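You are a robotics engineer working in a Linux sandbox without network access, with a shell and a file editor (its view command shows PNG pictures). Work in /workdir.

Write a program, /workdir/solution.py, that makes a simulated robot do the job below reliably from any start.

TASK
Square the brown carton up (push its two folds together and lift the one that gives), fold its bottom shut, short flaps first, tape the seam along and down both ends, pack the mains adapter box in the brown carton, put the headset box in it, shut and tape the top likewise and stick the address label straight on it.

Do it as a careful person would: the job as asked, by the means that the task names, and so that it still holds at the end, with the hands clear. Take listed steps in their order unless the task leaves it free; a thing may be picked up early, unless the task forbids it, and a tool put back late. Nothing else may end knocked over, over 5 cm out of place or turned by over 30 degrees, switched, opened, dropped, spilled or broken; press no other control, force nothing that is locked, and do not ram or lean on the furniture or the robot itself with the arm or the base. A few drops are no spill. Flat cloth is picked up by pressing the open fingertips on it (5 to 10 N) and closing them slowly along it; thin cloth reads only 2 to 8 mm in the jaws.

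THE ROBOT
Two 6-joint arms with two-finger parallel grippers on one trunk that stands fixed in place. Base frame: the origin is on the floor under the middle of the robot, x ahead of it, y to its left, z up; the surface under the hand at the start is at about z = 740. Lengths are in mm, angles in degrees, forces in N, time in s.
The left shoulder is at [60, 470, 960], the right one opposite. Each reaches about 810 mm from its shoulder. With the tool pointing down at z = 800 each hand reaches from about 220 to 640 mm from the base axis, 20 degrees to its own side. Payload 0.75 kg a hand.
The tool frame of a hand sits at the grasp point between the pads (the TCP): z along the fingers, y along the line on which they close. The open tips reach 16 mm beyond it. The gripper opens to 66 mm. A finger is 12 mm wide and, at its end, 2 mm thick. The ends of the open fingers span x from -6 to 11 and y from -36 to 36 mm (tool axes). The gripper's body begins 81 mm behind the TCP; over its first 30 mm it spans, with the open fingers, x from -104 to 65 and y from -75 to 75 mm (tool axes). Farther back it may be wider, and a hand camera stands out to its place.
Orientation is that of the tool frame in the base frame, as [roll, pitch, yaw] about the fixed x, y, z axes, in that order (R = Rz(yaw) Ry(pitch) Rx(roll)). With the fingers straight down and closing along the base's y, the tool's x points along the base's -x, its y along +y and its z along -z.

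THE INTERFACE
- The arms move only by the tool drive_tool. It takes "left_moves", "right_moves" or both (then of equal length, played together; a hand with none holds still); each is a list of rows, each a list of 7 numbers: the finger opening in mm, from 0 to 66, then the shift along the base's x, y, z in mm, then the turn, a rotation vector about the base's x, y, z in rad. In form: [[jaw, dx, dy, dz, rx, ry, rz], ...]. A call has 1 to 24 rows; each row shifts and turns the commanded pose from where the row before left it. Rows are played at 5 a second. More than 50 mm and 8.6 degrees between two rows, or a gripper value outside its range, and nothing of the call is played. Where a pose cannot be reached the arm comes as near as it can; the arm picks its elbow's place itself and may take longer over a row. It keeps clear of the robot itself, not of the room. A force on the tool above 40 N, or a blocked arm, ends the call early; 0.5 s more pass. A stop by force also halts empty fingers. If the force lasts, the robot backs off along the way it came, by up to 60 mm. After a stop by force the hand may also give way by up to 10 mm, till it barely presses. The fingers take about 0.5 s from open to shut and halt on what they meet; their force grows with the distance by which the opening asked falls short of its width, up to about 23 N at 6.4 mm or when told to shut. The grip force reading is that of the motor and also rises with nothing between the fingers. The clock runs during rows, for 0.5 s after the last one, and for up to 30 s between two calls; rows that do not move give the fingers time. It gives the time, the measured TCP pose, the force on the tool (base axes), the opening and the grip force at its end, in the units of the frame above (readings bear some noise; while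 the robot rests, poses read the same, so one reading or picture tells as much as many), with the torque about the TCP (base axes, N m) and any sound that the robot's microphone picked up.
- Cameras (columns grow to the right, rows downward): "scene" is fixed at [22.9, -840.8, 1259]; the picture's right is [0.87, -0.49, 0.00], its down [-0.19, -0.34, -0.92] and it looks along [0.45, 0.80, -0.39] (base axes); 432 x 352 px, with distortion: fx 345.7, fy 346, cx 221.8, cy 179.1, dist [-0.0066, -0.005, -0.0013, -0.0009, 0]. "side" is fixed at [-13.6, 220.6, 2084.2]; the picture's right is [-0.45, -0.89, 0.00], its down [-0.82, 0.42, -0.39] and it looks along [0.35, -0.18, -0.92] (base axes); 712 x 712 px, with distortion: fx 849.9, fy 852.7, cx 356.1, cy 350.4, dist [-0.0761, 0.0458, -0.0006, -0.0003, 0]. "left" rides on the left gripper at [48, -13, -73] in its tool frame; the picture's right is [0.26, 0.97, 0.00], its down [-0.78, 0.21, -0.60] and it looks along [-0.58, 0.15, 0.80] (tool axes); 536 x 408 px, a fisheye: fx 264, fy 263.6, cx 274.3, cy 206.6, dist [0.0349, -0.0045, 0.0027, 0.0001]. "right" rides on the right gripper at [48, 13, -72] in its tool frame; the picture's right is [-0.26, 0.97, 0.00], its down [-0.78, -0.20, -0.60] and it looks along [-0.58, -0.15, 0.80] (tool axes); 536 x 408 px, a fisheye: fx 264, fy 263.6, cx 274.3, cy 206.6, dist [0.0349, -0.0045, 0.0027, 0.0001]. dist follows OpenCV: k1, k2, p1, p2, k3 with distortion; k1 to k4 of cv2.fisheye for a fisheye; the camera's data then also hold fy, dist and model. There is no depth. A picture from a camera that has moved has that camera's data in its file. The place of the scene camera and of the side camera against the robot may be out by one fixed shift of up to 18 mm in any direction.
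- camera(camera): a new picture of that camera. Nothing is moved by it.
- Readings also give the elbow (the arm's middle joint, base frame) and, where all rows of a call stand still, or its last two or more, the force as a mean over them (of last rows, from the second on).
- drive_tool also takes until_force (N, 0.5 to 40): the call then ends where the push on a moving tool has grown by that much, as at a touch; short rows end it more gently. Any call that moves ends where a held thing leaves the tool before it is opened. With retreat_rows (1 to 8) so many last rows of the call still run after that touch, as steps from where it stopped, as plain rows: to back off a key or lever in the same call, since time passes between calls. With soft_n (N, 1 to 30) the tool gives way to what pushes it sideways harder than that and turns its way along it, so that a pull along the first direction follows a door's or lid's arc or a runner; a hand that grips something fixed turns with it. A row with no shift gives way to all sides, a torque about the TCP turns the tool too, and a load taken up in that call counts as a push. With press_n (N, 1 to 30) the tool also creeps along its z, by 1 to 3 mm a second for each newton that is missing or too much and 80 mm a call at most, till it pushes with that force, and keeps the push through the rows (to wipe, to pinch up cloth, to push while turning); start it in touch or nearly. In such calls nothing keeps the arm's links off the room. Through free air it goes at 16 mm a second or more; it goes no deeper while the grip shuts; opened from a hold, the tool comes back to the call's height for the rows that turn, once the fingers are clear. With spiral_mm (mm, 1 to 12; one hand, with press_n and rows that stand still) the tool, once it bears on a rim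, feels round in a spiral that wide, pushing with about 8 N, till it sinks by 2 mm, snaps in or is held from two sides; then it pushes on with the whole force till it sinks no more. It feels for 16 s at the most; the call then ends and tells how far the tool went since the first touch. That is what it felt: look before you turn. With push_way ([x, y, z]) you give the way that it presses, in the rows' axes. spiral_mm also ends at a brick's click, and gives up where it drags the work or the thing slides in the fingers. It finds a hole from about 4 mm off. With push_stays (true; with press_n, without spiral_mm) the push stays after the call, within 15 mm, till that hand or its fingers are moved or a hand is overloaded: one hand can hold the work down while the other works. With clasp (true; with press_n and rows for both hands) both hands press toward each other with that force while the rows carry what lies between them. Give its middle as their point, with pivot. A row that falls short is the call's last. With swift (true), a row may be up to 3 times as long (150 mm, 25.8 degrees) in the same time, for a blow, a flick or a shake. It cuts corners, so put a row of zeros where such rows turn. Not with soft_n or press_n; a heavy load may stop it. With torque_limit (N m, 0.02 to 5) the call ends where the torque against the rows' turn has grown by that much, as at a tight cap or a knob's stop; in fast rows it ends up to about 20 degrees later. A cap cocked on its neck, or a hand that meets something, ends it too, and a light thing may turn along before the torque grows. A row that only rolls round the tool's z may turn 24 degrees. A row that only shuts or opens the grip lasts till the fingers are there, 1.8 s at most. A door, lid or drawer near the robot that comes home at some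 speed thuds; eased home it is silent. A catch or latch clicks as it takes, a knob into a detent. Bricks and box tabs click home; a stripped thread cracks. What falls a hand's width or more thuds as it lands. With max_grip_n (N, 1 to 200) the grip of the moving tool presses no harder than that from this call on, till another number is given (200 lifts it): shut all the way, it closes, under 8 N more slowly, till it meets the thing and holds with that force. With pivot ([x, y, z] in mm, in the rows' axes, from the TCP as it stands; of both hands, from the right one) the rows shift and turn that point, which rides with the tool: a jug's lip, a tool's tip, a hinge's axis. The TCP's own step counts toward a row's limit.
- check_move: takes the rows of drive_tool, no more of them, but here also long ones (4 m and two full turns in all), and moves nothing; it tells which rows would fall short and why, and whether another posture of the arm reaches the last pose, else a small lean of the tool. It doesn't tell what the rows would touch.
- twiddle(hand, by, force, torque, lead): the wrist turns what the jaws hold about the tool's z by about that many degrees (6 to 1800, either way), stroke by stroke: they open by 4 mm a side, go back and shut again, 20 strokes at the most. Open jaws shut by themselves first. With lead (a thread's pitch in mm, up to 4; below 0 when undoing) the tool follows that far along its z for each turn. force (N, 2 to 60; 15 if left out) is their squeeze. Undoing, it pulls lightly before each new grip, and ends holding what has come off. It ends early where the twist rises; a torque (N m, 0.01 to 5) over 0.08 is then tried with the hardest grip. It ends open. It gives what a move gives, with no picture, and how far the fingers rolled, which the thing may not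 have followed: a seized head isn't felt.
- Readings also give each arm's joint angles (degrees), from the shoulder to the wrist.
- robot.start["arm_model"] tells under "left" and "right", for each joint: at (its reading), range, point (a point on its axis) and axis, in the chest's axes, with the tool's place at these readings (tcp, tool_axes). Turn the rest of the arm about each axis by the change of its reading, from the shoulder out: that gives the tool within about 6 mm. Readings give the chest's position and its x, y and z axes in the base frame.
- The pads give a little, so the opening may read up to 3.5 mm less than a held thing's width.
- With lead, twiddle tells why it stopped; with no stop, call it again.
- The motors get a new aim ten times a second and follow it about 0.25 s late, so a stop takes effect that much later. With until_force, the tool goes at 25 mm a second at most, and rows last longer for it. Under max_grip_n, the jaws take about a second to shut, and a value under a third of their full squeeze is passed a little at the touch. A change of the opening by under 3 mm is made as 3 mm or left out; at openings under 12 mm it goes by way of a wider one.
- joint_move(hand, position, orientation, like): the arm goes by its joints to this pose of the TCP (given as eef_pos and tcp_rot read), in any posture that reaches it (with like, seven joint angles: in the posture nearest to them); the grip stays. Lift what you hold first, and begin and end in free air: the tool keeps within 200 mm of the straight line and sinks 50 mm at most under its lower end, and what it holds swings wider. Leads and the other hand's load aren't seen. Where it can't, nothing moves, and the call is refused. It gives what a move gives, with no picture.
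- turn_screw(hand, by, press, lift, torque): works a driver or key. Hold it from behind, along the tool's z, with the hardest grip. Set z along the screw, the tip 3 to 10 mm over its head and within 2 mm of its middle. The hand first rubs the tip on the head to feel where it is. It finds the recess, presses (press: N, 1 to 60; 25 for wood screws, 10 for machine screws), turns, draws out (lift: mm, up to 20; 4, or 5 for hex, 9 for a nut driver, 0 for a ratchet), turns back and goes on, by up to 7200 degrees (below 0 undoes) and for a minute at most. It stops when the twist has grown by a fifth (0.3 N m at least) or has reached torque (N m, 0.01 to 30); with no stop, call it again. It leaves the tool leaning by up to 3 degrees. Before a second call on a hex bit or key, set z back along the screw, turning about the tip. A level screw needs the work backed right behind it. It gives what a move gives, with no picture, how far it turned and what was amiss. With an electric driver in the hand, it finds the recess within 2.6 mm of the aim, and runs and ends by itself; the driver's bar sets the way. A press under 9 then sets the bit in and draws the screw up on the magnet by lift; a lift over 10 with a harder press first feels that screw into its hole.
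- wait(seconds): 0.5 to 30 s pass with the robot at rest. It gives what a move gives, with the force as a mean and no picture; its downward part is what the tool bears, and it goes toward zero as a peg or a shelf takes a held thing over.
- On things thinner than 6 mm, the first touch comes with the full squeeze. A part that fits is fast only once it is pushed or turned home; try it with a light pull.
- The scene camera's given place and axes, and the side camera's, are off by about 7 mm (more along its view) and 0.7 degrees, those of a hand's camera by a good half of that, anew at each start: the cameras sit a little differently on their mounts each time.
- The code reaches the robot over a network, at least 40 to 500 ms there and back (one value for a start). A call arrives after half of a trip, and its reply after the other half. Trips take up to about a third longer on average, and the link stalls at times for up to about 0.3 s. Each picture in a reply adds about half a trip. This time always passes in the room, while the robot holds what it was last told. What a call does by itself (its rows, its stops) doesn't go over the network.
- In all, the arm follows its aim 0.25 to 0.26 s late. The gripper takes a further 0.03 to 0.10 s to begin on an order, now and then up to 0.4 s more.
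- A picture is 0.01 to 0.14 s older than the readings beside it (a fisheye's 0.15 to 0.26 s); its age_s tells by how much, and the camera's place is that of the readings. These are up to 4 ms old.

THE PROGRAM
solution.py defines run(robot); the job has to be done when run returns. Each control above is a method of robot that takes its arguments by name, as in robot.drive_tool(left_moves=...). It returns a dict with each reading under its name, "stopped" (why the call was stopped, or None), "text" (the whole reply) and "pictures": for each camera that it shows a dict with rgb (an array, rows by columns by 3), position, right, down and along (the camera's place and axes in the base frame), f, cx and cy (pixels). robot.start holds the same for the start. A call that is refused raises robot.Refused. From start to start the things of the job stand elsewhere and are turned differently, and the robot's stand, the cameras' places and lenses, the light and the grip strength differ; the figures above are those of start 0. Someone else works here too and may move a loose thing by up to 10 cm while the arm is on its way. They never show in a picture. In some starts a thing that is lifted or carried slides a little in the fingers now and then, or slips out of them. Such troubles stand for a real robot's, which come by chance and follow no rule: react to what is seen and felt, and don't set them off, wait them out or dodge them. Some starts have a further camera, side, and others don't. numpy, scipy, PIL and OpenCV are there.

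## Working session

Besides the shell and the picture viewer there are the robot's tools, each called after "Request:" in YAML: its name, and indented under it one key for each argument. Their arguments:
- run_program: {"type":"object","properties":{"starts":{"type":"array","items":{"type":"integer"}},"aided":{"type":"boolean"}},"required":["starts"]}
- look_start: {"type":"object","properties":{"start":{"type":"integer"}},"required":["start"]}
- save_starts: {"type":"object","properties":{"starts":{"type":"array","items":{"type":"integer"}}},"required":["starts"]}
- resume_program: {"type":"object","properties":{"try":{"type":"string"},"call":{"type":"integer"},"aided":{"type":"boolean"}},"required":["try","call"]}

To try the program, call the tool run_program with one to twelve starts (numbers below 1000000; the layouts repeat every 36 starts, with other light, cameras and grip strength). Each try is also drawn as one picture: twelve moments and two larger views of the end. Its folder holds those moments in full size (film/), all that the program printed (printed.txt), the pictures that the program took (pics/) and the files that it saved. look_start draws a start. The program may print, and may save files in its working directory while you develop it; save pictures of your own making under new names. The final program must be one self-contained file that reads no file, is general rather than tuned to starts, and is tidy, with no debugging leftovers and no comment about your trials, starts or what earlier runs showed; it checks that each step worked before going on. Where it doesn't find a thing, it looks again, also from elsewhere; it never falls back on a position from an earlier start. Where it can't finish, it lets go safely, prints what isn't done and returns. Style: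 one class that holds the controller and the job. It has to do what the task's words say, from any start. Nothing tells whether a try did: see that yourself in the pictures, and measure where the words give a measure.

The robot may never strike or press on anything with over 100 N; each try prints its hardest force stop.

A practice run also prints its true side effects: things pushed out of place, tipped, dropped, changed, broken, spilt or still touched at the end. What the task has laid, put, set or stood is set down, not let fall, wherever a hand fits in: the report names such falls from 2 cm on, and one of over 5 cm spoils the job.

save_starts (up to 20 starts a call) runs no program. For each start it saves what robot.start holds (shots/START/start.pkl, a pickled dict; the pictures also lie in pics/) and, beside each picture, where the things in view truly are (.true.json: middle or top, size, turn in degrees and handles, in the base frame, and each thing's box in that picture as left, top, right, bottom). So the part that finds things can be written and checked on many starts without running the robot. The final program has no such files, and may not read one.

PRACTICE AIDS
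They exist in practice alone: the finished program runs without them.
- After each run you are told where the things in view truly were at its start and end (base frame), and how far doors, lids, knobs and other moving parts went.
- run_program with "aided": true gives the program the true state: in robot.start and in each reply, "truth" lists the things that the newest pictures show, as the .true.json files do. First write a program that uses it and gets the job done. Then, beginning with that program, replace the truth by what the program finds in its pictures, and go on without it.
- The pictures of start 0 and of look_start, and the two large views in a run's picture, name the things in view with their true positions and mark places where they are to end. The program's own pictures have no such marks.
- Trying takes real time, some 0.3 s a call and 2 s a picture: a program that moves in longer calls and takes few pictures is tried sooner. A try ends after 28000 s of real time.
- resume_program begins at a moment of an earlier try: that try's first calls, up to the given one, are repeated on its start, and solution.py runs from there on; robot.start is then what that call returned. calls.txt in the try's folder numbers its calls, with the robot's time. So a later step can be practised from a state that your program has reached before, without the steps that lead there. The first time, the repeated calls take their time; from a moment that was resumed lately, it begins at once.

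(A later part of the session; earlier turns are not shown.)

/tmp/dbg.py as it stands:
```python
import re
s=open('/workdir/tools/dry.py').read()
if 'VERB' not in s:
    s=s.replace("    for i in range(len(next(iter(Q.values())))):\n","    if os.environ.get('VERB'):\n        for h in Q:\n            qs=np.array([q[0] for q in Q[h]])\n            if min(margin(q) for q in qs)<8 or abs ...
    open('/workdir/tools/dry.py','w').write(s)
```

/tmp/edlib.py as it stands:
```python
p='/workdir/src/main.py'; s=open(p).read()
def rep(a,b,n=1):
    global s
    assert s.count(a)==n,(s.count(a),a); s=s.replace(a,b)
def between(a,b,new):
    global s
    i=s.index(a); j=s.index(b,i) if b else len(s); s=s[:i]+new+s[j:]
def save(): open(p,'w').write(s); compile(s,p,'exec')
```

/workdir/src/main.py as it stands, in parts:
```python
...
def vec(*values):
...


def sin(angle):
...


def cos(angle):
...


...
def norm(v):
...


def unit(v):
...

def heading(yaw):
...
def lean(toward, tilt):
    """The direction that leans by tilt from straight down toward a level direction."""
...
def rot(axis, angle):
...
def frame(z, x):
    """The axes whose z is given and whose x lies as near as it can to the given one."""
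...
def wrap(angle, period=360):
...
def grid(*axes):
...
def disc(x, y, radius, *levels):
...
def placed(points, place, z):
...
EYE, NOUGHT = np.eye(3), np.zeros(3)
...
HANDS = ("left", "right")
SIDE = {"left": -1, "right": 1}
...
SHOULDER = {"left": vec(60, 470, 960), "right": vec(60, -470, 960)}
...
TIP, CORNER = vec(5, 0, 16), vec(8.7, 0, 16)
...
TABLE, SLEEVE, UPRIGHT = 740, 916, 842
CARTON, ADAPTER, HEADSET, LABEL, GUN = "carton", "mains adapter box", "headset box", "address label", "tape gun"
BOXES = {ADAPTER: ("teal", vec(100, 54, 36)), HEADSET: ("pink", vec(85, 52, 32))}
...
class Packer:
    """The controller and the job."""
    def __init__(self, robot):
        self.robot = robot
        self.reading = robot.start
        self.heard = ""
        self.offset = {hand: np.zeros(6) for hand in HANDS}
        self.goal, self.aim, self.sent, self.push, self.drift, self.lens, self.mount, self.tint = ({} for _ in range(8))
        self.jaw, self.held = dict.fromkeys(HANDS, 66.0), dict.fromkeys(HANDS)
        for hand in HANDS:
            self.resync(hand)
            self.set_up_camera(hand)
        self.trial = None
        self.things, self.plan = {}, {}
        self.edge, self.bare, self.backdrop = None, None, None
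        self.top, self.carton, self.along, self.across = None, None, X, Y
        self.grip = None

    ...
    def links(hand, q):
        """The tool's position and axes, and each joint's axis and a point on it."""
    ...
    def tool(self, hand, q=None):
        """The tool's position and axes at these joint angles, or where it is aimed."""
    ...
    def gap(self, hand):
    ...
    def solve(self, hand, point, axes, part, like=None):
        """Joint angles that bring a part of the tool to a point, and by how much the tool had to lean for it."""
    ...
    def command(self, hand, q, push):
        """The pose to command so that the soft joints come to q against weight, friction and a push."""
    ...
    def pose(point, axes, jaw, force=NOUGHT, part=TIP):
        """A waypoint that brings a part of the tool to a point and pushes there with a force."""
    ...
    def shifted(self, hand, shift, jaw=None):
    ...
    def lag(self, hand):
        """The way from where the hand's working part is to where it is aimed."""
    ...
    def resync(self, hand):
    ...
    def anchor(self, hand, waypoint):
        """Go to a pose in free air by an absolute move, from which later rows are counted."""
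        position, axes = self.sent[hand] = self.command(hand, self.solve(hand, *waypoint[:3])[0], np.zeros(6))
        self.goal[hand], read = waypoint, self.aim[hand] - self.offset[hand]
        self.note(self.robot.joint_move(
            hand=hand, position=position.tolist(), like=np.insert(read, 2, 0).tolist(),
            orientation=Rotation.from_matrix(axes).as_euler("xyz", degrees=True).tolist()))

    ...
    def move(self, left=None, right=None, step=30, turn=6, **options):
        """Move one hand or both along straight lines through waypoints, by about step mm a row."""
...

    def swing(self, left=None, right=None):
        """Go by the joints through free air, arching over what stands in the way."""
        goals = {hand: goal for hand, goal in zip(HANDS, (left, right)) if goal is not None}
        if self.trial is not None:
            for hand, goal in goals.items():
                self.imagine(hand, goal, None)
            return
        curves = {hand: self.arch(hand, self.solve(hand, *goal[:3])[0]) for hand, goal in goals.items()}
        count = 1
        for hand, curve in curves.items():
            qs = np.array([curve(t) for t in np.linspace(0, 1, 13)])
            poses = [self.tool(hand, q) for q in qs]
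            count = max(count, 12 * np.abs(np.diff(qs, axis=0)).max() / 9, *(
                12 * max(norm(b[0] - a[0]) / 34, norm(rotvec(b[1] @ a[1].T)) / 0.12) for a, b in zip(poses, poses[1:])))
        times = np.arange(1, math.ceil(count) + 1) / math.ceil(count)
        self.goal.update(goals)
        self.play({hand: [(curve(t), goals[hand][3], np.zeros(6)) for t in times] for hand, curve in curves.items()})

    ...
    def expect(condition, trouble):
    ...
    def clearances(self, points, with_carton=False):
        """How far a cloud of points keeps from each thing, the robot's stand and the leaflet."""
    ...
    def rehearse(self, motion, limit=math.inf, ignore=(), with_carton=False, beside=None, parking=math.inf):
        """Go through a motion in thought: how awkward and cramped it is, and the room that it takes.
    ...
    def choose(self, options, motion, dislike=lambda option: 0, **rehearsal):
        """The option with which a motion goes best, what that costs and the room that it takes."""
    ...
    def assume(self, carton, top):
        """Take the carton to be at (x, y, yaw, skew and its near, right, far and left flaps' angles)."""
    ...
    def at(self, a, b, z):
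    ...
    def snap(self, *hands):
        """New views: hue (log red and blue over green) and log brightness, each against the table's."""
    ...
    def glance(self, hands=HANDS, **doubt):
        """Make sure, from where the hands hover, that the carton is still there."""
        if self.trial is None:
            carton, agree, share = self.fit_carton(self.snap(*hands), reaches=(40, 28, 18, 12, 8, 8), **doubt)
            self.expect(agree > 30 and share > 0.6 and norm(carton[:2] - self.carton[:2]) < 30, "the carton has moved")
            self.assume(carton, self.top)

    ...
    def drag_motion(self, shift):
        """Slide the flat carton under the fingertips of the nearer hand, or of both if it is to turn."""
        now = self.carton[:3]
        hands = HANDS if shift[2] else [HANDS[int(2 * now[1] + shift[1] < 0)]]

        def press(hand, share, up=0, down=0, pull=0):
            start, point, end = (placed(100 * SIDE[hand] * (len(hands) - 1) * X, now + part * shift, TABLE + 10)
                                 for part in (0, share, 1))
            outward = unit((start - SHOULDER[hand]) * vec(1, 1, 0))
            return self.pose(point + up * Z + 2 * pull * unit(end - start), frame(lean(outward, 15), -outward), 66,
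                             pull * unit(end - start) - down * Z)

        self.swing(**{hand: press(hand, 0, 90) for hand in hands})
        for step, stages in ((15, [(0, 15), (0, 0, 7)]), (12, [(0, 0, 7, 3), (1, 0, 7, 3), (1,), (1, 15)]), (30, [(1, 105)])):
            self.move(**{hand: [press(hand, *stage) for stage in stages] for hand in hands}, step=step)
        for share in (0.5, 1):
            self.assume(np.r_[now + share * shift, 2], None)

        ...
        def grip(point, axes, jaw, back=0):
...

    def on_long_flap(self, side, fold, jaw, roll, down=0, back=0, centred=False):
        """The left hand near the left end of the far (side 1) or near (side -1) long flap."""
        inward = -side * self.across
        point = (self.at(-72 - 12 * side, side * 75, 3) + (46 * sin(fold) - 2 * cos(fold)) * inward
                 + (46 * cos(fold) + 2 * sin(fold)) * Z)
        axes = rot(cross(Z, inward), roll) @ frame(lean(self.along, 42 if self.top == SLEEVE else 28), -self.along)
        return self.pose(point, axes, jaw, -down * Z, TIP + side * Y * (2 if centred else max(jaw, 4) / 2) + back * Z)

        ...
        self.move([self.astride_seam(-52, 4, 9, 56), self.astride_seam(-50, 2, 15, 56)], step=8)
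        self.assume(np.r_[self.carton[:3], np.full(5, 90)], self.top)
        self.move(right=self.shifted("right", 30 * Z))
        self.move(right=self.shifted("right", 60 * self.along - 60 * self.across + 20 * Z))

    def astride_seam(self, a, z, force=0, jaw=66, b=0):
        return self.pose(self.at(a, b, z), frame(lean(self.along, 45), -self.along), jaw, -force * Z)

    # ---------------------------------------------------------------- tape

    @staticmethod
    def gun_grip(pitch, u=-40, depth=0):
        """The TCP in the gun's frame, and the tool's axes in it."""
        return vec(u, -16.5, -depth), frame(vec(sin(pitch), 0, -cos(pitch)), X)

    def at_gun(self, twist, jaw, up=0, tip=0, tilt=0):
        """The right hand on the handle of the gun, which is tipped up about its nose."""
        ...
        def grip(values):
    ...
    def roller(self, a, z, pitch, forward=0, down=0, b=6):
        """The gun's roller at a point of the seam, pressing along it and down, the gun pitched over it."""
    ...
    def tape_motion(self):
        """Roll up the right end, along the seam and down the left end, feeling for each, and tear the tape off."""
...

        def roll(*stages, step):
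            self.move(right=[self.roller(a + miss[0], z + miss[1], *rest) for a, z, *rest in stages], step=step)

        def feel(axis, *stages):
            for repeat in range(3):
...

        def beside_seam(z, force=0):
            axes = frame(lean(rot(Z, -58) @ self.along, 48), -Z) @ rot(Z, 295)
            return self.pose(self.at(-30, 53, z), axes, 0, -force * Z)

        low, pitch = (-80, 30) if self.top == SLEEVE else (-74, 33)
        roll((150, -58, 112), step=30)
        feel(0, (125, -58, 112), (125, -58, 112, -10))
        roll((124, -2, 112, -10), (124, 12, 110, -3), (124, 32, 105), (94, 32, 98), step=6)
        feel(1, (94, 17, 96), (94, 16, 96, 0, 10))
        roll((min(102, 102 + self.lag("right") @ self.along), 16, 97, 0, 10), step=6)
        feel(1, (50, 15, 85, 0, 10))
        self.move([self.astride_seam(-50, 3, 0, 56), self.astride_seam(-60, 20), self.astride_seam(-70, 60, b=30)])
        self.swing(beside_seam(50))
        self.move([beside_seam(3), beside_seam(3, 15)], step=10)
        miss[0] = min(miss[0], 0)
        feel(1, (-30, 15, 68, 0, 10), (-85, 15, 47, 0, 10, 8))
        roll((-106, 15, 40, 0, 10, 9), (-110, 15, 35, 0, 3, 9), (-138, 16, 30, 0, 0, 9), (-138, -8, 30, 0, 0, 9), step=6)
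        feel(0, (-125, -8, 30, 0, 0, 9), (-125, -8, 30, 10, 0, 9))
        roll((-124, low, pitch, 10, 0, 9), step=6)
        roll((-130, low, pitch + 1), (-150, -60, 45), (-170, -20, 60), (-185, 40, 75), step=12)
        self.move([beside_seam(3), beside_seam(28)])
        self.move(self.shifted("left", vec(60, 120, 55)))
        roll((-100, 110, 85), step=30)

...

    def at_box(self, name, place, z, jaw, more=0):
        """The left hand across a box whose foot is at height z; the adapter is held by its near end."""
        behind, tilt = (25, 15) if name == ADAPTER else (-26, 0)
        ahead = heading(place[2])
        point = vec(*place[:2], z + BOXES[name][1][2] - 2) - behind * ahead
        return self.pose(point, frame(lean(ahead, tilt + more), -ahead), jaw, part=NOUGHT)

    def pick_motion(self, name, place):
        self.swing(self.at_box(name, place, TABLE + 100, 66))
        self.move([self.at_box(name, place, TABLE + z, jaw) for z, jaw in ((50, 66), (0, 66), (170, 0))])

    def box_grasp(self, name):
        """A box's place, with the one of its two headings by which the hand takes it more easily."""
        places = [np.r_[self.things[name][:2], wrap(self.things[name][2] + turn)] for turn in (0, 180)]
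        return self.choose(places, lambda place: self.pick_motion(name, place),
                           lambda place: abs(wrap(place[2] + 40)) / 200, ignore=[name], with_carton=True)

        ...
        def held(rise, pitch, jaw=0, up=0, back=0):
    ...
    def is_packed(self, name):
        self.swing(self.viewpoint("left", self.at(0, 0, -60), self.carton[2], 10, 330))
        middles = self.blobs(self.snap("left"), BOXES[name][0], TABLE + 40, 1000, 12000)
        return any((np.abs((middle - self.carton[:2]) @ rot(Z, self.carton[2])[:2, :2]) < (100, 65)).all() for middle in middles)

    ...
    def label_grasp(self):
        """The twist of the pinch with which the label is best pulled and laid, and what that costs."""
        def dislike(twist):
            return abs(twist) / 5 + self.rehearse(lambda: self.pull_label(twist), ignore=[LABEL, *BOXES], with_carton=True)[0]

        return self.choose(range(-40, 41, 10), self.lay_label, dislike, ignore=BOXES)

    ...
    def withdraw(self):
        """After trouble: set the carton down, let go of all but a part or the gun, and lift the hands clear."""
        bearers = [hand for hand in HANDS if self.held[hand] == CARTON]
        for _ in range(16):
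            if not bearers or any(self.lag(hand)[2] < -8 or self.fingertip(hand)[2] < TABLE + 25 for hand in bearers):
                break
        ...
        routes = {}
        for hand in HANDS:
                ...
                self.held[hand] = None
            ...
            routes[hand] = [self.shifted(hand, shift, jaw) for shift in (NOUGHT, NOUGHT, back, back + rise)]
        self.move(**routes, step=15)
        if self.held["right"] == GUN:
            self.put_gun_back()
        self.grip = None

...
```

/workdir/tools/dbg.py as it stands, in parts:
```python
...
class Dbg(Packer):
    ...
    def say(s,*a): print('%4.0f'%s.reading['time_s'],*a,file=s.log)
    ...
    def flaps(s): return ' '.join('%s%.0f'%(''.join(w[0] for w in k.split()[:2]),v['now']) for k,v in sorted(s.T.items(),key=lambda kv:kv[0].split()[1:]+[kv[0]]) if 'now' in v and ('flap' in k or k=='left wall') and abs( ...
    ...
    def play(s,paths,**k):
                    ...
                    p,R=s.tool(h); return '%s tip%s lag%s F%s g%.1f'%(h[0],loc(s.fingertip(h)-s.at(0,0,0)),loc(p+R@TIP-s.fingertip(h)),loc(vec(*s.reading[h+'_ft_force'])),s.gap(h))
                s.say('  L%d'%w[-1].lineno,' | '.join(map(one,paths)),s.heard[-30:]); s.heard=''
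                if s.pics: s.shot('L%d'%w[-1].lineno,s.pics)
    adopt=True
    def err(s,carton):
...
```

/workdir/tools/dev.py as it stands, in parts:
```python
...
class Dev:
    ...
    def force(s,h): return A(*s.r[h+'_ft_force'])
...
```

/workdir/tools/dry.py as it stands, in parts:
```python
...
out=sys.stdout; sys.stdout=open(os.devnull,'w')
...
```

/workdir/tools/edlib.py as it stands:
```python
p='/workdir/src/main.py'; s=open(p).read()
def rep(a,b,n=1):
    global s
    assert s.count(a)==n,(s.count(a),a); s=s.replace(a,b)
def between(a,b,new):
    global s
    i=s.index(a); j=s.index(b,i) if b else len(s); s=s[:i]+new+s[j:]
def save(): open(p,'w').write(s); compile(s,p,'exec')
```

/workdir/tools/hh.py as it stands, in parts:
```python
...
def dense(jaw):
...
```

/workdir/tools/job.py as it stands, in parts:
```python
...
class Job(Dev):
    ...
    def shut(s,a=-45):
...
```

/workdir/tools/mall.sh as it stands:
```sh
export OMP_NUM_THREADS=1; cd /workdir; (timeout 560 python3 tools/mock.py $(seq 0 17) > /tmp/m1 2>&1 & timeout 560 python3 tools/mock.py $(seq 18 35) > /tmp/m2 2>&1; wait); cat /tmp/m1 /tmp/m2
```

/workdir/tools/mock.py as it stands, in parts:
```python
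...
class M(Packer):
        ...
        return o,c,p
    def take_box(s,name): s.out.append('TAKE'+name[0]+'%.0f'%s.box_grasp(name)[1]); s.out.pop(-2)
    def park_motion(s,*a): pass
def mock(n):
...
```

View /workdir/view/a.png

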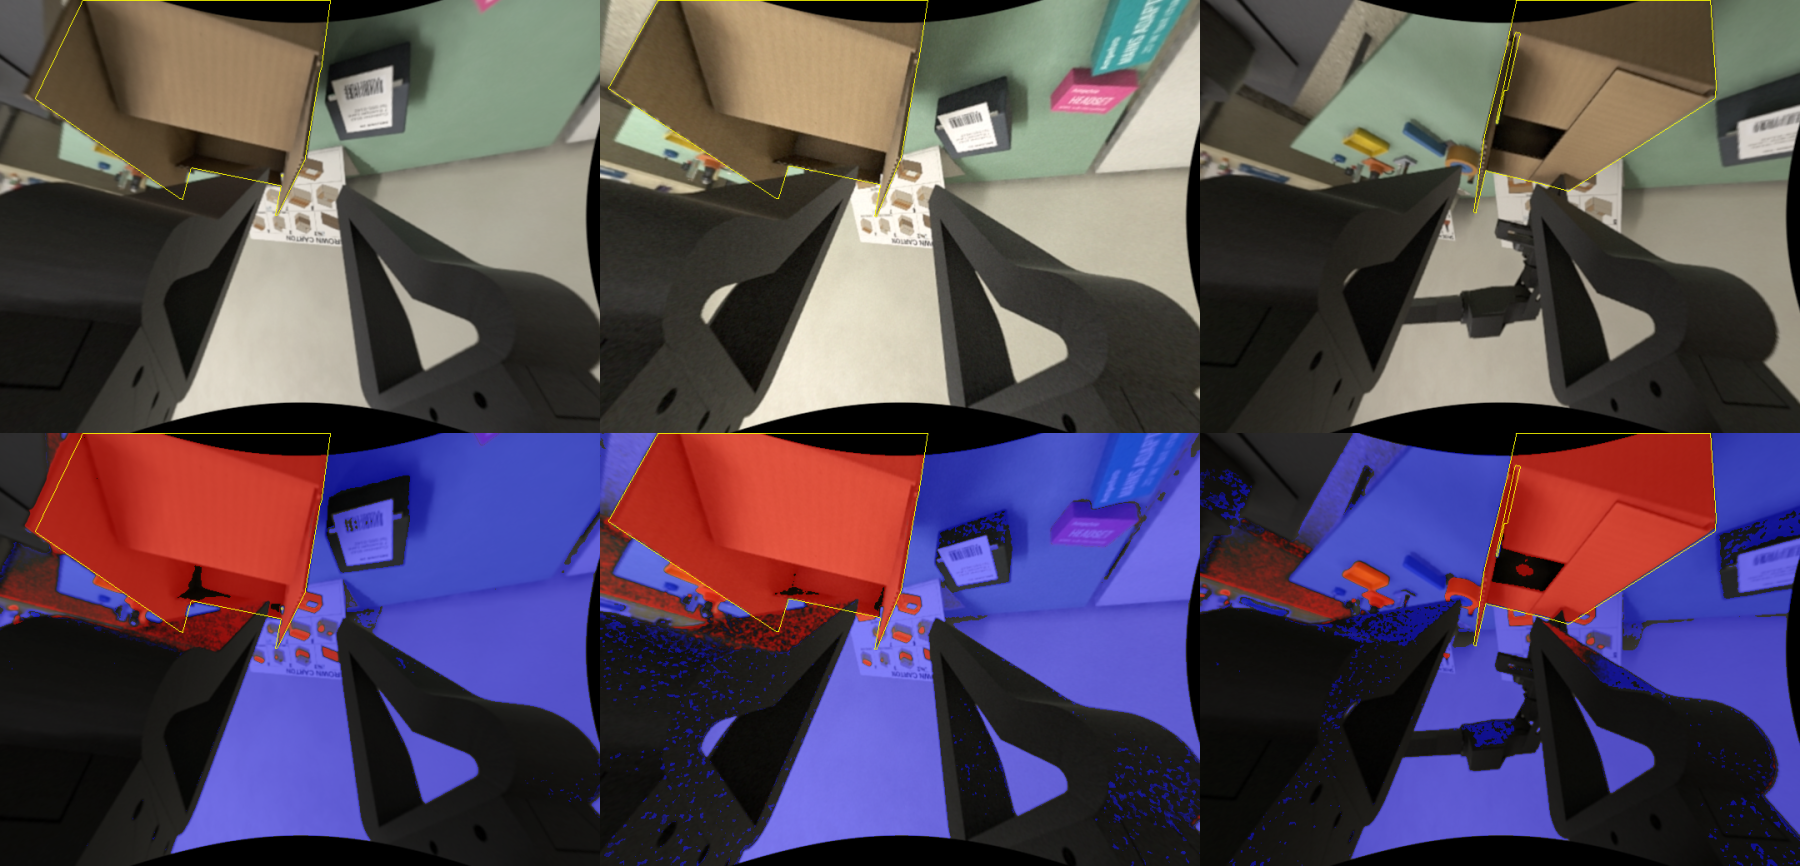

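```bash
cd /workdir; cp src/main_088.py src/main.py; python3 - <<'E'
import sys; sys.path.insert(0,'tools')
from edlib import *
rep('''            self.expect(agree > 30 and share > 0.6 and norm(carton[:2] - self.carton[:2]) < 30, "the carton has moved")
''','''            moved = norm(carton[:2] - self.carton[:2])
            self.expect(agree > 30 and moved < 30 and share > 0.38 + moved / 90, "the carton has moved")
''')
rep('''self.command(hand, self.solve(hand, *waypoint[:3])[0], np.zeros(6))
        self.goal[hand], read''','''self.command(hand, self.solve(hand, *waypoint[:3], self.aim[hand])[0], np.zeros(6))
        self.goal[hand], read''')
rep('''                for hand in HANDS:
                    self.resync(hand)
                raise''','''                for hand in HANDS:
                    self.resync(hand)
                    if hand in paths and "left the tool" in trouble:
                        self.held[hand] = None
                raise''')
rep('''    def swing(self, left=None''','''    def ease(self, *hands):
        """Aim pressing hands at where they have come to, so that they push with their force and no more."""
        self.move(**{hand: (self.goal[hand][0] - self.lag(hand), *self.goal[hand][1:]) for hand in hands})

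    def swing(self, left=None''')
between('''        def press(hand, share, up=0, down=0, pull=0):''','''        for share in (0.5, 1):''','''        floor = dict.fromkeys(hands, TABLE + 16)

        def press(hand, share, up=0, down=0, pull=0):
            start, point, end = (placed(100 * SIDE[hand] * (len(hands) - 1) * X, now + part * shift, floor[hand])
                                 for part in (0, share, 1))
            outward = unit((start - SHOULDER[hand]) * vec(1, 1, 0))
            return self.pose(point + up * Z + 2 * pull * unit(end - start), frame(lean(outward, 15), -outward), 66,
                             pull * unit(end - start) - down * Z)

        def drive(*stages, step):
            self.move(**{hand: [press(hand, *stage) for stage in stages] for hand in hands}, step=step)

        self.swing(**{hand: press(hand, 0, 90) for hand in hands})
        drive((0, 8), (0, 0, 6), step=15)
        floor = {hand: floor[hand] - self.lag(hand)[2] for hand in hands}
        drive((0, 0, 6, 3), (1, 0, 6, 3), (1,), (1, 15), step=12)
        drive((1, 105), step=30)
''')
rep('''if shift[2] else [HANDS[int(2 * now[1] + shift[1] < 0)]]

''','''if shift[2] else [HANDS[int(2 * now[1] + shift[1] < 0)]]
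''')
between('''    def on_long_flap(''','''    # ---------------------------------------------------------------- tape''','''    def on_long_flap(self, side, a, fold, radius):
        """A point on the far (side 1) or near (side -1) long flap."""
        return self.at(a, side * (75 - radius * sin(fold) + 2 * cos(fold)), 3 + radius * cos(fold) + 2 * sin(fold))

    def pinch_long_flap(self, side, fold, jaw, roll, down=0, back=0):
        axes = rot(self.along, side * roll) @ frame(lean(self.along, 42 if self.top == SLEEVE else 28), -self.along)
        return self.pose(self.on_long_flap(side, -84, fold, 52), axes, jaw, -down * Z, TIP + 2 * side * Y + back * Z)

    def fold_long_flaps(self):
        """The left hand bends each long flap over in a pinch, while the right keeps down first the short flaps
        and then the far one. The left hand ends astride the seam and holds them all shut."""
        def over_short_flaps(z, jaw, a, back=0):
            axes = rot(Z, -4) @ rot(self.along, 16) @ frame(lean(-self.along, 34), -self.across)
            return self.pose(self.at(-a, 4, z), axes, jaw, part=TIP + Y * (jaw / 2 + 1) + back * Z)

        def on_far_flap(fold, up=0, force=0):
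            return self.pose(self.on_long_flap(1, 50, fold, 50) + up * Z, frame(lean(-self.along, 20), -self.along), 0,
                             -force * Z)

        def on_near_flap(fold, up=0, force=0):
            point = self.on_long_flap(-1, -50, fold, 64 - fold / 5) - self.at(0, 0, 0)
            return self.astride_seam(-50, point[2] + up, force, b=point @ self.across + 29)

        def pinch(side, *stages, step=8):
            self.move([self.pinch_long_flap(side, *stage) for stage in stages], step=step)

        def take(side):
            self.swing(self.pinch_long_flap(side, self.carton[5 + side], 36, max(self.carton[5 + side], 0), 0, 80))
            self.glance(["left"], long=4)
            fold = self.carton[5 + side]
            pinch(side, *((fold, jaw, max(fold, 0), 0, back) for jaw, back in [(36, 60), (36, 0)] + [(0, 0)] * 4), step=15)
            self.expect(self.trial or self.gap("left") > 0.8, "a long flap is not between the fingers")

        def bend(side, *folds):
            pinch(side, *((fold, 0, min(fold + 4, 58), 1.5 + fold / 15) for fold in folds if fold > self.carton[5 + side]))
            self.expect(self.trial or (self.lag("left")[2] > -11 and self.gap("left") < 8), "a long flap is jammed")

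        near, far = self.carton[4:8:2]
        pinched = far < 38
        if pinched:
            take(1)
            if max(near, far) < 25:
                self.swing(right=over_short_flaps(110, 64, 52))
                self.move(right=over_short_flaps(50, 64, 60))
                self.move(right=[over_short_flaps(z, 64, a) for z, a in ((25, 59), (0, 55), (-23, 48))], step=8)
                bend(1, 10, 26, 42)
                self.move(right=[over_short_flaps(-8, 50, 20, 8), over_short_flaps(5, 50, 10, 80)], step=15)
                self.move(right=over_short_flaps(30, 50, -60, 120))
            else:
                bend(1, 10, 26, 42)
            bend(1, 54, 65)
            far = 65
        self.swing(right=on_far_flap(far, 80))
        self.move(right=on_far_flap(far, 25))
        self.move(right=[on_far_flap(far, 2), on_far_flap(far, 2, 5)], step=8)
        if pinched:
            pinch(1, (65, 14, 58), (65, 14, 58), (65, 14, 58, 0, 25), (65, 14, 58, 0, 70), step=12)
        self.move(right=[on_far_flap((far + 90) / 2, 1, 7), on_far_flap(90, 0, 8)], step=8)
        self.expect(self.lag("right")[2] > -9, "the far flap does not go down")
        self.assume(np.r_[self.carton[:5], 90, 90, 90], self.top)
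        if near < 28:
            take(-1)
            bend(-1, 10, 26, 42, 54, 68)
            pinch(-1, (50, 0, 50), (35, 0, 35), (35, 20, 35), (35, 20, 35), (35, 20, 35, 0, 70), step=12)
            self.assume(np.r_[self.carton[:4], 34, 90, 90, 90], self.top)
        self.swing(on_near_flap(self.carton[4], 70))
        self.glance(["left"], long=6)
        near = min(self.carton[4], 90)
        self.move(on_near_flap(near, 20))
        self.move([on_near_flap(near + share * (90 - near), 1, 10 * share ** 0.3) for share in (0, 0.25, 0.5, 0.75, 1)], step=8)
        self.expect(norm(self.lag("left")) < 20 and self.lag("left")[2] > -9, "the near flap does not go down")
        self.ease("left")
        self.assume(np.r_[self.carton[:3], np.full(5, 90)], self.top)
        self.move(right=self.shifted("right", 30 * Z))
        self.move(right=self.shifted("right", 60 * self.along - 60 * self.across + 20 * Z))

    def astride_seam(self, a, z, force=0, b=0):
        return self.pose(self.at(a, b, z), frame(lean(self.along, 45), -self.along), 56, -force * Z)

''')
rep('''        def roll(*stages, step):
            self.move(right=[self.roller(a + miss[0], z + miss[1], *rest) for a, z, *rest in stages], step=step)
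''','''        def roll(*stages, step):
            route, (*hold, force) = [self.roller(a + miss[0], z + miss[1], *rest) for a, z, *rest in stages], self.goal["left"]
            self.move([(*hold, force[2] * Z - waypoint[4] * (0.5, 0.5, 0)) for waypoint in route], route, step=step)
''')
rep('''        def beside_seam(z, force=0):
            axes = frame(lean(rot(Z, -58) @ self.along, 48), -Z) @ rot(Z, 295)
            return self.pose(self.at(-30, 53, z), axes, 0, -force * Z)
''','''        def from_afar(a, b, z, force=0):
            axes = frame(lean(rot(Z, -58) @ self.along, 48), -Z) @ rot(Z, 295)
            return self.pose(self.at(a, b, z), axes, 0, -force * Z)
''')
rep('''        self.move([self.astride_seam(-50, 3, 0, 56), self.astride_seam(-60, 20), self.astride_seam(-70, 60, b=30)])
        self.swing(beside_seam(50))
        self.move([beside_seam(3), beside_seam(3, 15)], step=10)
''','''        self.move([self.shifted("left", NOUGHT), self.shifted("left", 20 * Z), self.astride_seam(-70, 60, b=30)])
        self.swing(from_afar(-30, 53, 50))
        self.move([from_afar(-30, 53, 6), from_afar(-30, 53, 6, 9)], step=10)
''')
rep('''(-138, -8, 30, 0, 0, 9), step=6)
''','''(-138, -8, 30, 0, 0, 9), step=6)
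        self.move([from_afar(-30, 53, 6), from_afar(-30, 53, 22), from_afar(0, 8, 22), from_afar(0, 8, 6),
                   from_afar(0, 8, 6, 11)], step=12)
''')
rep('''        self.move([beside_seam(3), beside_seam(28)])
        self.move(self.shifted("left", vec(60, 120, 55)))
''','''        self.move([from_afar(0, 8, 6), from_afar(0, 8, 28)])
        self.move(self.shifted("left", vec(75, 175, 55)))
''')
between('''    def at_box(''','''    def pick_motion''','''    def at_box(self, name, place, z, jaw, more=0):
        """The left hand across a box whose foot is at height z; the adapter is held by its near end.
        A fourth value of the place rolls the hand away from what stands beside the box."""
        behind, tilt = (21, 15) if name == ADAPTER else (-26, 0)
        ahead = heading(place[2])
        point = vec(*place[:2], z + BOXES[name][1][2] - 18) - behind * ahead
        return self.pose(point, rot(ahead, sum(place[3:])) @ frame(lean(ahead, tilt + more), -ahead), jaw, part=16 * Z)

''')
rep('''        """A box's place, with the one of its two headings by which the hand takes it more easily."""
        places = [np.r_[self.things[name][:2], wrap(self.things[name][2] + turn)] for turn in (0, 180)]
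        return self.choose(places, lambda place: self.pick_motion(name, place),
                           lambda place: abs(wrap(place[2] + 40)) / 200, ignore=[name], with_carton=True)''','''        """A box's place, with the heading and the roll by which the hand takes it most easily."""
        places = [np.r_[self.things[name][:2], wrap(self.things[name][2] + turn), roll]
                  for turn in (0, 180) for roll in (-18, -9, 0, 9, 18)]
        return self.choose(places, lambda place: self.pick_motion(name, place),
                           lambda place: abs(wrap(place[2] + 40)) / 200 + abs(place[3]) / 3, ignore=[name], with_carton=True)''')
rep('''        self.move(**routes, step=15)
        if self.held["right"] == GUN:''','''        self.move(**routes, step=15)
        for hand in HANDS:
            self.anchor(hand, self.goal[hand])
        if self.held["right"] == GUN:''')
rep('''            self.snap("left")
        self.lay_label''','''        self.lay_label''')
save()
E
grep -n "astride_seam" src/main.py; ALL=1 python3 tools/hh.py 2 | awk '{$1=$1};1' | sed 's/\. / /g' | uniq | head -150
```

```text
995:            return self.astride_seam(-50, point[2] + up, force, b=point @ self.across + 29)
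1050:    def astride_seam(self, a, z, force=0, b=0):
1152:        self.move([self.shifted("left", NOUGHT), self.shifted("left", 20 * Z), self.astride_seam(-70, 60, b=30)])
1001 l [ 62 1 102 -19 38 28.] slack 0 hh 2
998 l [ 62 4 101 -19 36 28.] slack 0 hh 1
998 l [ 60 13 97 -20 30 29.] slack 0 hh 3
1016 r [ 39 17 82 37 71 -16.] slack 0 hh 56
1017 r [ 40 20 90 40 62 -23.] slack 0 hh 63
1018 r [ 40 22 92 41 59 -26.] slack 0 hh 65
1018 r [ 39 24 94 43 56 -29.] slack 0 hh 69
1018 r [ 38 26 95 45 54 -33.] slack 0 hh 75
998 l [ 66 16 94 -40 40 41.] slack 0 hh 68
998 l [ 73 22 90 -55 52 46.] slack 0 hh 59
998 l [ 78 29 85 -66 63 46.] slack 0 hh 51
1020 r [ 35 24 93 43 59 -32.] slack 0 hh 77
1020 r [ 28 18 89 39 71 -30.] slack 0 hh 117
1021 r [ 17 21 73 37 88 -31.] slack 0 hh 200
998 l [ 81 35 82 -73 71 45.] slack 0 hh 202
998 l [ 81 36 82 -73 71 46.] slack 0 hh 204
1026 r [ 36 37 42 20 104 85.] slack 0 hh 146
1027 r [36 35 56 20 93 81.] slack 0 hh 126
1028 r [36 35 59 20 89 80.] slack 0 hh 124
998 l [ 81 36 82 -73 71 46.] slack 0 hh 124
998 l [ 84 34 82 -72 73 45.] slack 0 hh 142
998 l [ 89 32 83 -70 78 45.] slack 0 hh 165
1031 r [36 35 63 20 86 79.] slack 0 hh 160
1031 r [36 35 65 20 84 78.] slack 0 hh 156
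1001 l [ 82 14 85 -31 50 50.] slack 0 hh 166
998 l [ 81 16 84 -32 48 50.] slack 0 hh 153
998 l [ 78 24 80 -32 43 50.] slack 0 hh 122
998 l [ 78 24 80 -32 43 50.] slack 0 hh 130
998 l [ 73 20 88 -18 30 45.] slack 0 hh 122
998 l [66 17 96 21 18 16.] slack 0 hh 112
998 l [ 60 18 103 84 20 -39.] slack 0 hh 104
998 l [ 56 21 107 108 31 -57.] slack 0 hh 104
998 l [ 55 22 107 110 33 -60.] slack 0 hh 104
998 l [ 58 19 105 95 24 -49.] slack 0 hh 103
998 l [63 17 99 43 16 -4.] slack 0 hh 108
998 l [ 61 5 108 39 20 -1.] slack 0 hh 151
1039 l [ 70 21 74 -25 46 36.] slack 0 hh 72
1042 l [ 70 23 81 -29 38 42.] slack 0 hh 76
1043 l [ 70 24 83 -31 35 45.] slack 0 hh 82
1043 l [ 69 24 85 -32 33 45.] slack 0 hh 86
1043 l [ 68 24 87 -33 31 46.] slack 0 hh 90
1043 l [ 68 25 88 -35 29 48.] slack 0 hh 87
1043 l [ 68 26 89 -37 28 51.] slack 0 hh 83
307 l [ 68 26 89 -37 28 51.] slack 0 hh 83
1047 r [36 34 61 20 89 80.] slack 0 hh 72
1048 r [27 23 74 19 89 71.] slack 0 hh 130
0
1001 l [60 13 93 -9 48 19.] slack 0 hh 1
998 l [59 15 92 -9 46 19.] slack 0 hh 1
998 l [ 59 24 90 -10 39 20.] slack 0 hh 3
1016 r [ 39 21 91 41 61 -25.] slack 0 hh 36
1017 r [ 40 26 96 45 53 -32.] slack 0 hh 50
1018 r [ 40 28 97 47 50 -36.] slack 0 hh 58
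1018 r [ 39 31 97 49 48 -40.] slack 0 hh 65
1018 r [ 38 34 98 51 47 -43.] slack 0 hh 72
998 l [ 65 27 86 -29 48 33.] slack 0 hh 60
998 l [ 72 34 79 -44 60 40.] slack 0 hh 54
998 l [ 77 42 72 -56 72 42.] slack 0 hh 45
1020 r [ 35 31 97 48 51 -42.] slack 0 hh 51
1020 r [ 28 23 96 42 62 -39.] slack 0 hh 83
1021 r [ 17 23 83 38 78 -39.] slack 0 hh 164
998 l [ 80 50 66 -63 81 41.] slack 0 hh 166
998 l [ 81 51 65 -63 81 41.] slack 0 hh 167
1026 r [36 35 59 20 89 80.] slack 0 hh 134
1027 r [36 37 66 20 81 77.] slack 0 hh 110
1028 r [36 39 68 20 77 76.] slack 0 hh 105
998 l [ 81 51 65 -63 81 41.] slack 0 hh 105
998 l [ 83 50 64 -62 84 41.] slack 0 hh 127
998 l [ 87 50 61 -60 89 39.] slack 0 hh 150
1031 r [36 39 70 20 75 75.] slack 0 hh 145
1031 r [36 39 72 21 73 74.] slack 0 hh 142
1001 l [ 78 24 75 -17 58 39.] slack 0 hh 151
998 l [ 77 27 74 -17 56 39.] slack 0 hh 141
998 l [ 75 34 72 -18 50 39.] slack 0 hh 108
998 l [70 30 81 -0 38 28.] slack 0 hh 89
998 l [62 28 90 35 30 -0.] slack 0 hh 76
998 l [ 56 30 96 73 34 -34.] slack 0 hh 68
998 l [ 51 34 98 91 44 -48.] slack 0 hh 68
998 l [ 51 35 98 92 44 -51.] slack 0 hh 69
998 l [ 54 31 97 80 37 -40.] slack 0 hh 68
998 l [ 60 28 92 48 30 -13.] slack 0 hh 71
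998 l [ 56 17 100 46 35 -12.] slack 0 hh 129
1039 l [ 70 24 83 -32 35 45.] slack 0 hh 72
1042 l [ 70 28 88 -39 28 54.] slack 0 hh 76
1043 l [ 70 29 89 -43 26 58.] slack 0 hh 82
1043 l [ 69 30 91 -45 24 60.] slack 0 hh 86
1043 l [ 68 30 92 -48 22 63.] slack 0 hh 90
1043 l [ 68 32 93 -52 21 67.] slack 0 hh 87
1043 l [ 68 33 93 -55 20 70.] slack 0 hh 83
307 l [ 68 33 93 -55 20 70.] slack 0 hh 83
1047 r [36 37 70 20 78 76.] slack 0 hh 72
1048 r [27 27 83 20 77 67.] slack 0 hh 130
0
```

```bash
cd /workdir; python3 - <<'E'
import sys; sys.path.insert(0,'tools')
from edlib import *
rep('''        axes = rot(self.along, side * roll) @ frame(lean(self.along, 42 if self.top == SLEEVE else 28), -self.along)
''','''        tilt = 42 if self.top == SLEEVE and side > 0 else 28
        axes = rot(self.along, side * roll) @ frame(lean(self.along, tilt), -self.along)
''')
save()
E
cat > tools/hh2.py <<'E'
import sys; sys.path.insert(0,'/workdir/tools')
from hh import *
G=np.vstack([disc(35,10,53,-27,0,27),grid(range(90,154,9),(-63,-48,-34,-20),(-29,0,29)),grid(range(-152,-20,12),(-27,-6),(-15,15))])
class H2(M):
    def imagine(s,hand,w,like):
        Packer.imagine(s,hand,w,like); s.J[hand]=w[3]
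        P=[s.tool(h)[0]+np.vstack([dense(s.J[h])]+[(G-s.grip[0])@s.grip[1]]*(h=='right'))@s.tool(h)[1].T for h in HANDS]
        e=s.links('right',s.aim['right'])[3]; P[1]=np.vstack([P[1],np.linspace(e[2],e[3],12)])
        d=KDTree(P[0]).query(P[1])[0].min()
        ln=[f.lineno for f in traceback.extract_stack() if f.filename.endswith('main.py') and f.name not in('move','swing','both','push','roll','feel')][-1]
        o='%d %s %s sl%d hh%.0f'%(ln,hand[0],s.aim[hand].round().astype(int),s.solve(hand,*w[:3],like)[1],d)
        if o!=s.o.get(hand) and (d<60 or 'sl0' not in o): print(o)
        s.o[hand]=o
s=mock(17); s.__class__=H2; s.J=dict(left=66,right=0); s.o={}
for top in (SLEEVE,UPRIGHT):
    s.assume(np.r_[370,-95,-45,np.full(5,90)],top); s.grip=s.gun_grip(49,-46,8)
    def m(): s.swing(s.astride_seam(-50,5),s.roller(200,20,85)); s.tape_motion()
    print(s.rehearse(m,ignore=BOXES)[0])
E
python3 tools/hh2.py
```

```text
399 l [ 68  26  89 -37  27  51] sl0 hh0
1157 r [ 69   8  79 -35  62  25] sl0 hh17
1157 r [ 87  28  60 -53  81  30] sl0 hh25
1158 l [ 44  36  73  52  54 -19] sl0 hh25
1158 r [ 91  38  48 -58  88  27] sl0 hh22
1158 r [ 93  45  40 -63  93  22] sl0 hh30
1158 r [ 97  53  30 -69  96  17] sl3 hh40
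1158 r [ 97  55  31 -68  96  20] sl2 hh53
1159 l [ 44  36  73  52  54 -19] sl0 hh53
1159 l [ 44  35  72  50  56 -17] sl0 hh49
1159 l [49 42 59 47 56 -8] sl0 hh47
1159 l [ 49  43  61  48  55 -11] sl0 hh40
1161 l [ 49  43  61  48  55 -11] sl0 hh40
1161 r [ 95  55  30 -68  97  18] sl0 hh34
1161 r [ 96  54  34 -72  96  18] sl1 hh19
1162 l [ 49  43  61  48  55 -11] sl0 hh19
1162 r [ 96  58  40 -71  94  27] sl0 hh45
1163 l [ 49  43  61  48  55 -11] sl0 hh45
1163 r [ 96  56  42 -67  92  31] sl0 hh52
1163 r [ 93  44  49 -58  86  34] sl0 hh34
1163 r [ 89  33  53 -47  81  34] sl0 hh24
1163 r [ 83  24  51 -35  79  31] sl0 hh35
1164 l [ 49  43  61  48  55 -11] sl0 hh35
1164 l [49 42 59 46 57 -8] sl0 hh27
3.0
399 l [ 68  33  93 -55  20  71] sl0 hh1
1157 r [ 69  10  92 -41  52  35] sl0 hh17
1157 r [ 87  29  72 -56  73  41] sl0 hh25
1158 l [ 44  42  77  58  49 -30] sl0 hh25
1158 r [ 91  39  60 -59  81  38] sl0 hh22
1158 r [ 93  46  53 -63  87  34] sl0 hh30
1158 r [ 96  60  30 -68  95  23] sl0 hh40
1158 r [ 96  61  34 -67  94  27] sl0 hh51
1159 l [ 44  42  77  58  49 -30] sl0 hh51
1159 l [ 44  41  76  57  50 -28] sl0 hh48
1159 l [ 49  47  65  53  49 -18] sl0 hh47
1159 l [ 49  49  65  54  48 -20] sl0 hh40
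1161 l [ 49  49  65  54  48 -20] sl0 hh40
1161 r [ 95  56  42 -67  92  30] sl0 hh34
1161 r [ 96  59  40 -71  94  27] sl0 hh19
1162 l [ 49  49  65  54  48 -20] sl0 hh19
1162 r [ 95  60  47 -69  89  37] sl0 hh35
1163 l [ 49  49  65  54  48 -20] sl0 hh35
1163 r [ 95  57  50 -65  86  41] sl0 hh43
1163 r [ 93  47  58 -59  80  44] sl0 hh34
1163 r [ 89  33  66 -50  72  45] sl0 hh24
1163 r [ 83  21  69 -37  66  40] sl0 hh35
1164 l [ 49  49  65  54  48 -20] sl0 hh35
1164 l [ 49  47  64  52  50 -17] sl0 hh27
0
```

```bash
cd /workdir; python3 - <<'E'
import sys; sys.path.insert(0,'tools')
from edlib import *
rep('''from_afar(-30, 53, 22), from_afar(0, 8, 22), from_afar(0, 8, 6),
                   from_afar(0, 8, 6, 11)], step=12)''','''from_afar(-30, 53, 22), from_afar(12, 12, 22), from_afar(12, 12, 6),
                   from_afar(12, 12, 6, 11)], step=12)''')
rep("[from_afar(0, 8, 6), from_afar(0, 8, 28)]","[from_afar(12, 12, 6), from_afar(12, 12, 28)]")
rep("vec(75, 175, 55)","vec(65, 180, 55)")
save()
p='tools/dbg.py'; s=open(p).read()
a=s.index("                s.say('  L%d'%w[-1].lineno"); b=s.index("    adopt=True")
s=s[:a]+'''                line=' | '.join(map(one,paths)); heard=s.heard[-30:]; s.heard=''
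                if w[-1].name in s.pics:
                    cv2.imwrite('s%03d_L%d.jpg'%(s.calls,w[-1].lineno),s.robot.camera(camera='scene')['pictures']['scene']['rgb'][...,::-1])
                    try: e=-s.err(s.carton); line+=' C%s %s'%(np.r_[loc(np.r_[e[:2],0])[:2],round(e[2])].astype(int),s.flaps())
                    except TypeError: pass
                s.say('  L%d'%w[-1].lineno,line,heard)
'''+s[b:]
open(p,'w').write(s)
p='tools/mock.py'; s=open(p).read()
s=s.replace("""s.out.append('TAKE'+name[0]+'%.0f'%s.box_grasp(name)[1]); s.out.pop(-2)""","""g=s.box_grasp(name); s.out.pop(); s.out.append('TAKE%s r%.0f c%.0f'%(name[0],g[0][3],min(v for k,v in s.clearances(g[2]).items() if k not in(name,'stand'))))""")
open(p,'w').write(s)
E
export OMP_NUM_THREADS=1; (timeout 500 python3 tools/mock.py 12 13 17 > /tmp/m1 2>&1 & timeout 500 python3 tools/mock.py 22 35 31 >/tmp/m2 2>&1; wait); cat /tmp/m1 /tmp/m2
```

```text
12 13s bo357,-95,-44 !6 pa357,-40,-90 !6 op-80,40,0,25 to372,-95,-48 st372,-90 P500,220,-3 TAKEm r0 c82
13 14s bo374,-95,-48 !8 pa359,-40,-90 !8 op0,40,0,0 to374,-95,-48 st389,-60 P660,240,-69 !6 TAKEm r0 c58 P520,40,63 !37{addr: 6} TAKEh r0 c49
17 12s bo340,-95,-44 pa340,-40,-90 op-80,0,0,0 to370,-95,-48 st340,-30 P280,360,-69 TAKEm r0 c33
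22 20s bo363,-95,-48 !7 pa363,-70,-90 !11 op-40,160,0,0 !8 to363,-120,-48 st378,-60 !8 P480,220,-3 TAKEm r0 c127 P580,200,63 TAKEh r-18 c18
35 27s bo340,-95,-44 pa340,-70,-82 !13 op0,0,-30,0 !10{tape: 12} to370,-95,-48 st355,-30 P340,360,-47 TAKEm r0 c48 P280,280,-47 TAKEh r18 c3
31 18s bo443,-95,-48 !12 pa443,-40,-106 !12 op-40,120,0,0 !8 to443,-45,-52 !12 st473,-60 !13 P400,380,-3 TAKEm r0 c90 P500,300,-25 TAKEh r9 c60
```

```bash
cd /workdir; cat tools/lay.py; python3 tools/lay.py 13 12 22 35 >/dev/null
```

```text
"""lay.py layouts...: plot layout and the low part of the planned rooms"""
import sys; sys.path.insert(0,'/workdir/tools')
from mock import *
k=.42; W,H=int(1150*k),int(720*k); ims=[]; WH=os.environ.get('WH','opening').split(',')
for n in map(int,sys.argv[1:]):
    s=mock(n); im=np.full((H,W,3),255,np.uint8); px=lambda p:(int((500-p[1])*k),int((830-p[0])*k))
    for i,j in np.argwhere(s.bare): cv2.circle(im,px((XS[i],YS[j])),3,(220,255,220),-1)
    rooms={}; so=s.settle_on
    def settle(name,*a,**kw): rooms[name]=so(name,*a,**kw); return rooms[name]
    s.settle_on=settle; T0=dict(s.things)
    if WH==['opening']: s.plan_opening(parking=PARKING)
    else: s.clear_the_way()
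    def box(c,x0,x1,y0,y1,col,t=1): cv2.polylines(im,[np.array([px(placed(vec(x,y,0),c,0)) for x,y in((x0,y0),(x1,y0),(x1,y1),(x0,y1))])],True,col,t)
    for w,col in zip(WH,((0,0,255),(255,0,0),(0,150,150))):
        P=rooms[w]
        for p in P[P[:,2]<TABLE+float(os.environ.get('H',90))]: cv2.circle(im,px(p),1,col if p[2]<TABLE+54 else tuple((255+c)//2+20 for c in col),-1)
    for T,t in((T0,2),(s.things,1)):
        for name,pl in T.items():
            for u,v,hu,hv,r,h in SOLIDS[name]: box(pl,u-hu-r,u+hu+r,v-hv-r,v+hv+r,{ADAPTER:(160,160,0),HEADSET:(200,0,255)}.get(name,(0,0,0)),t)
    box(s.carton,-186,186,-125,125,(0,100,200),2); cv2.line(im,px((182,500)),px((182,-700)),(0,0,0)); cv2.putText(im,'%d %s'%(n,s.plan['opening']),(2,14),0,.5,(0,0,255),1); cv2.rectangle(im,(0,0),(W-1,H-1),(0,0,0),1); ims.append(im)
ims+=[ims[0]*0]*(-len(ims)%3)
cv2.imwrite('/workdir/view/a.png',np.vstack([np.hstack(ims[i:i+3]) for i in range(0,len(ims),3)]))
```

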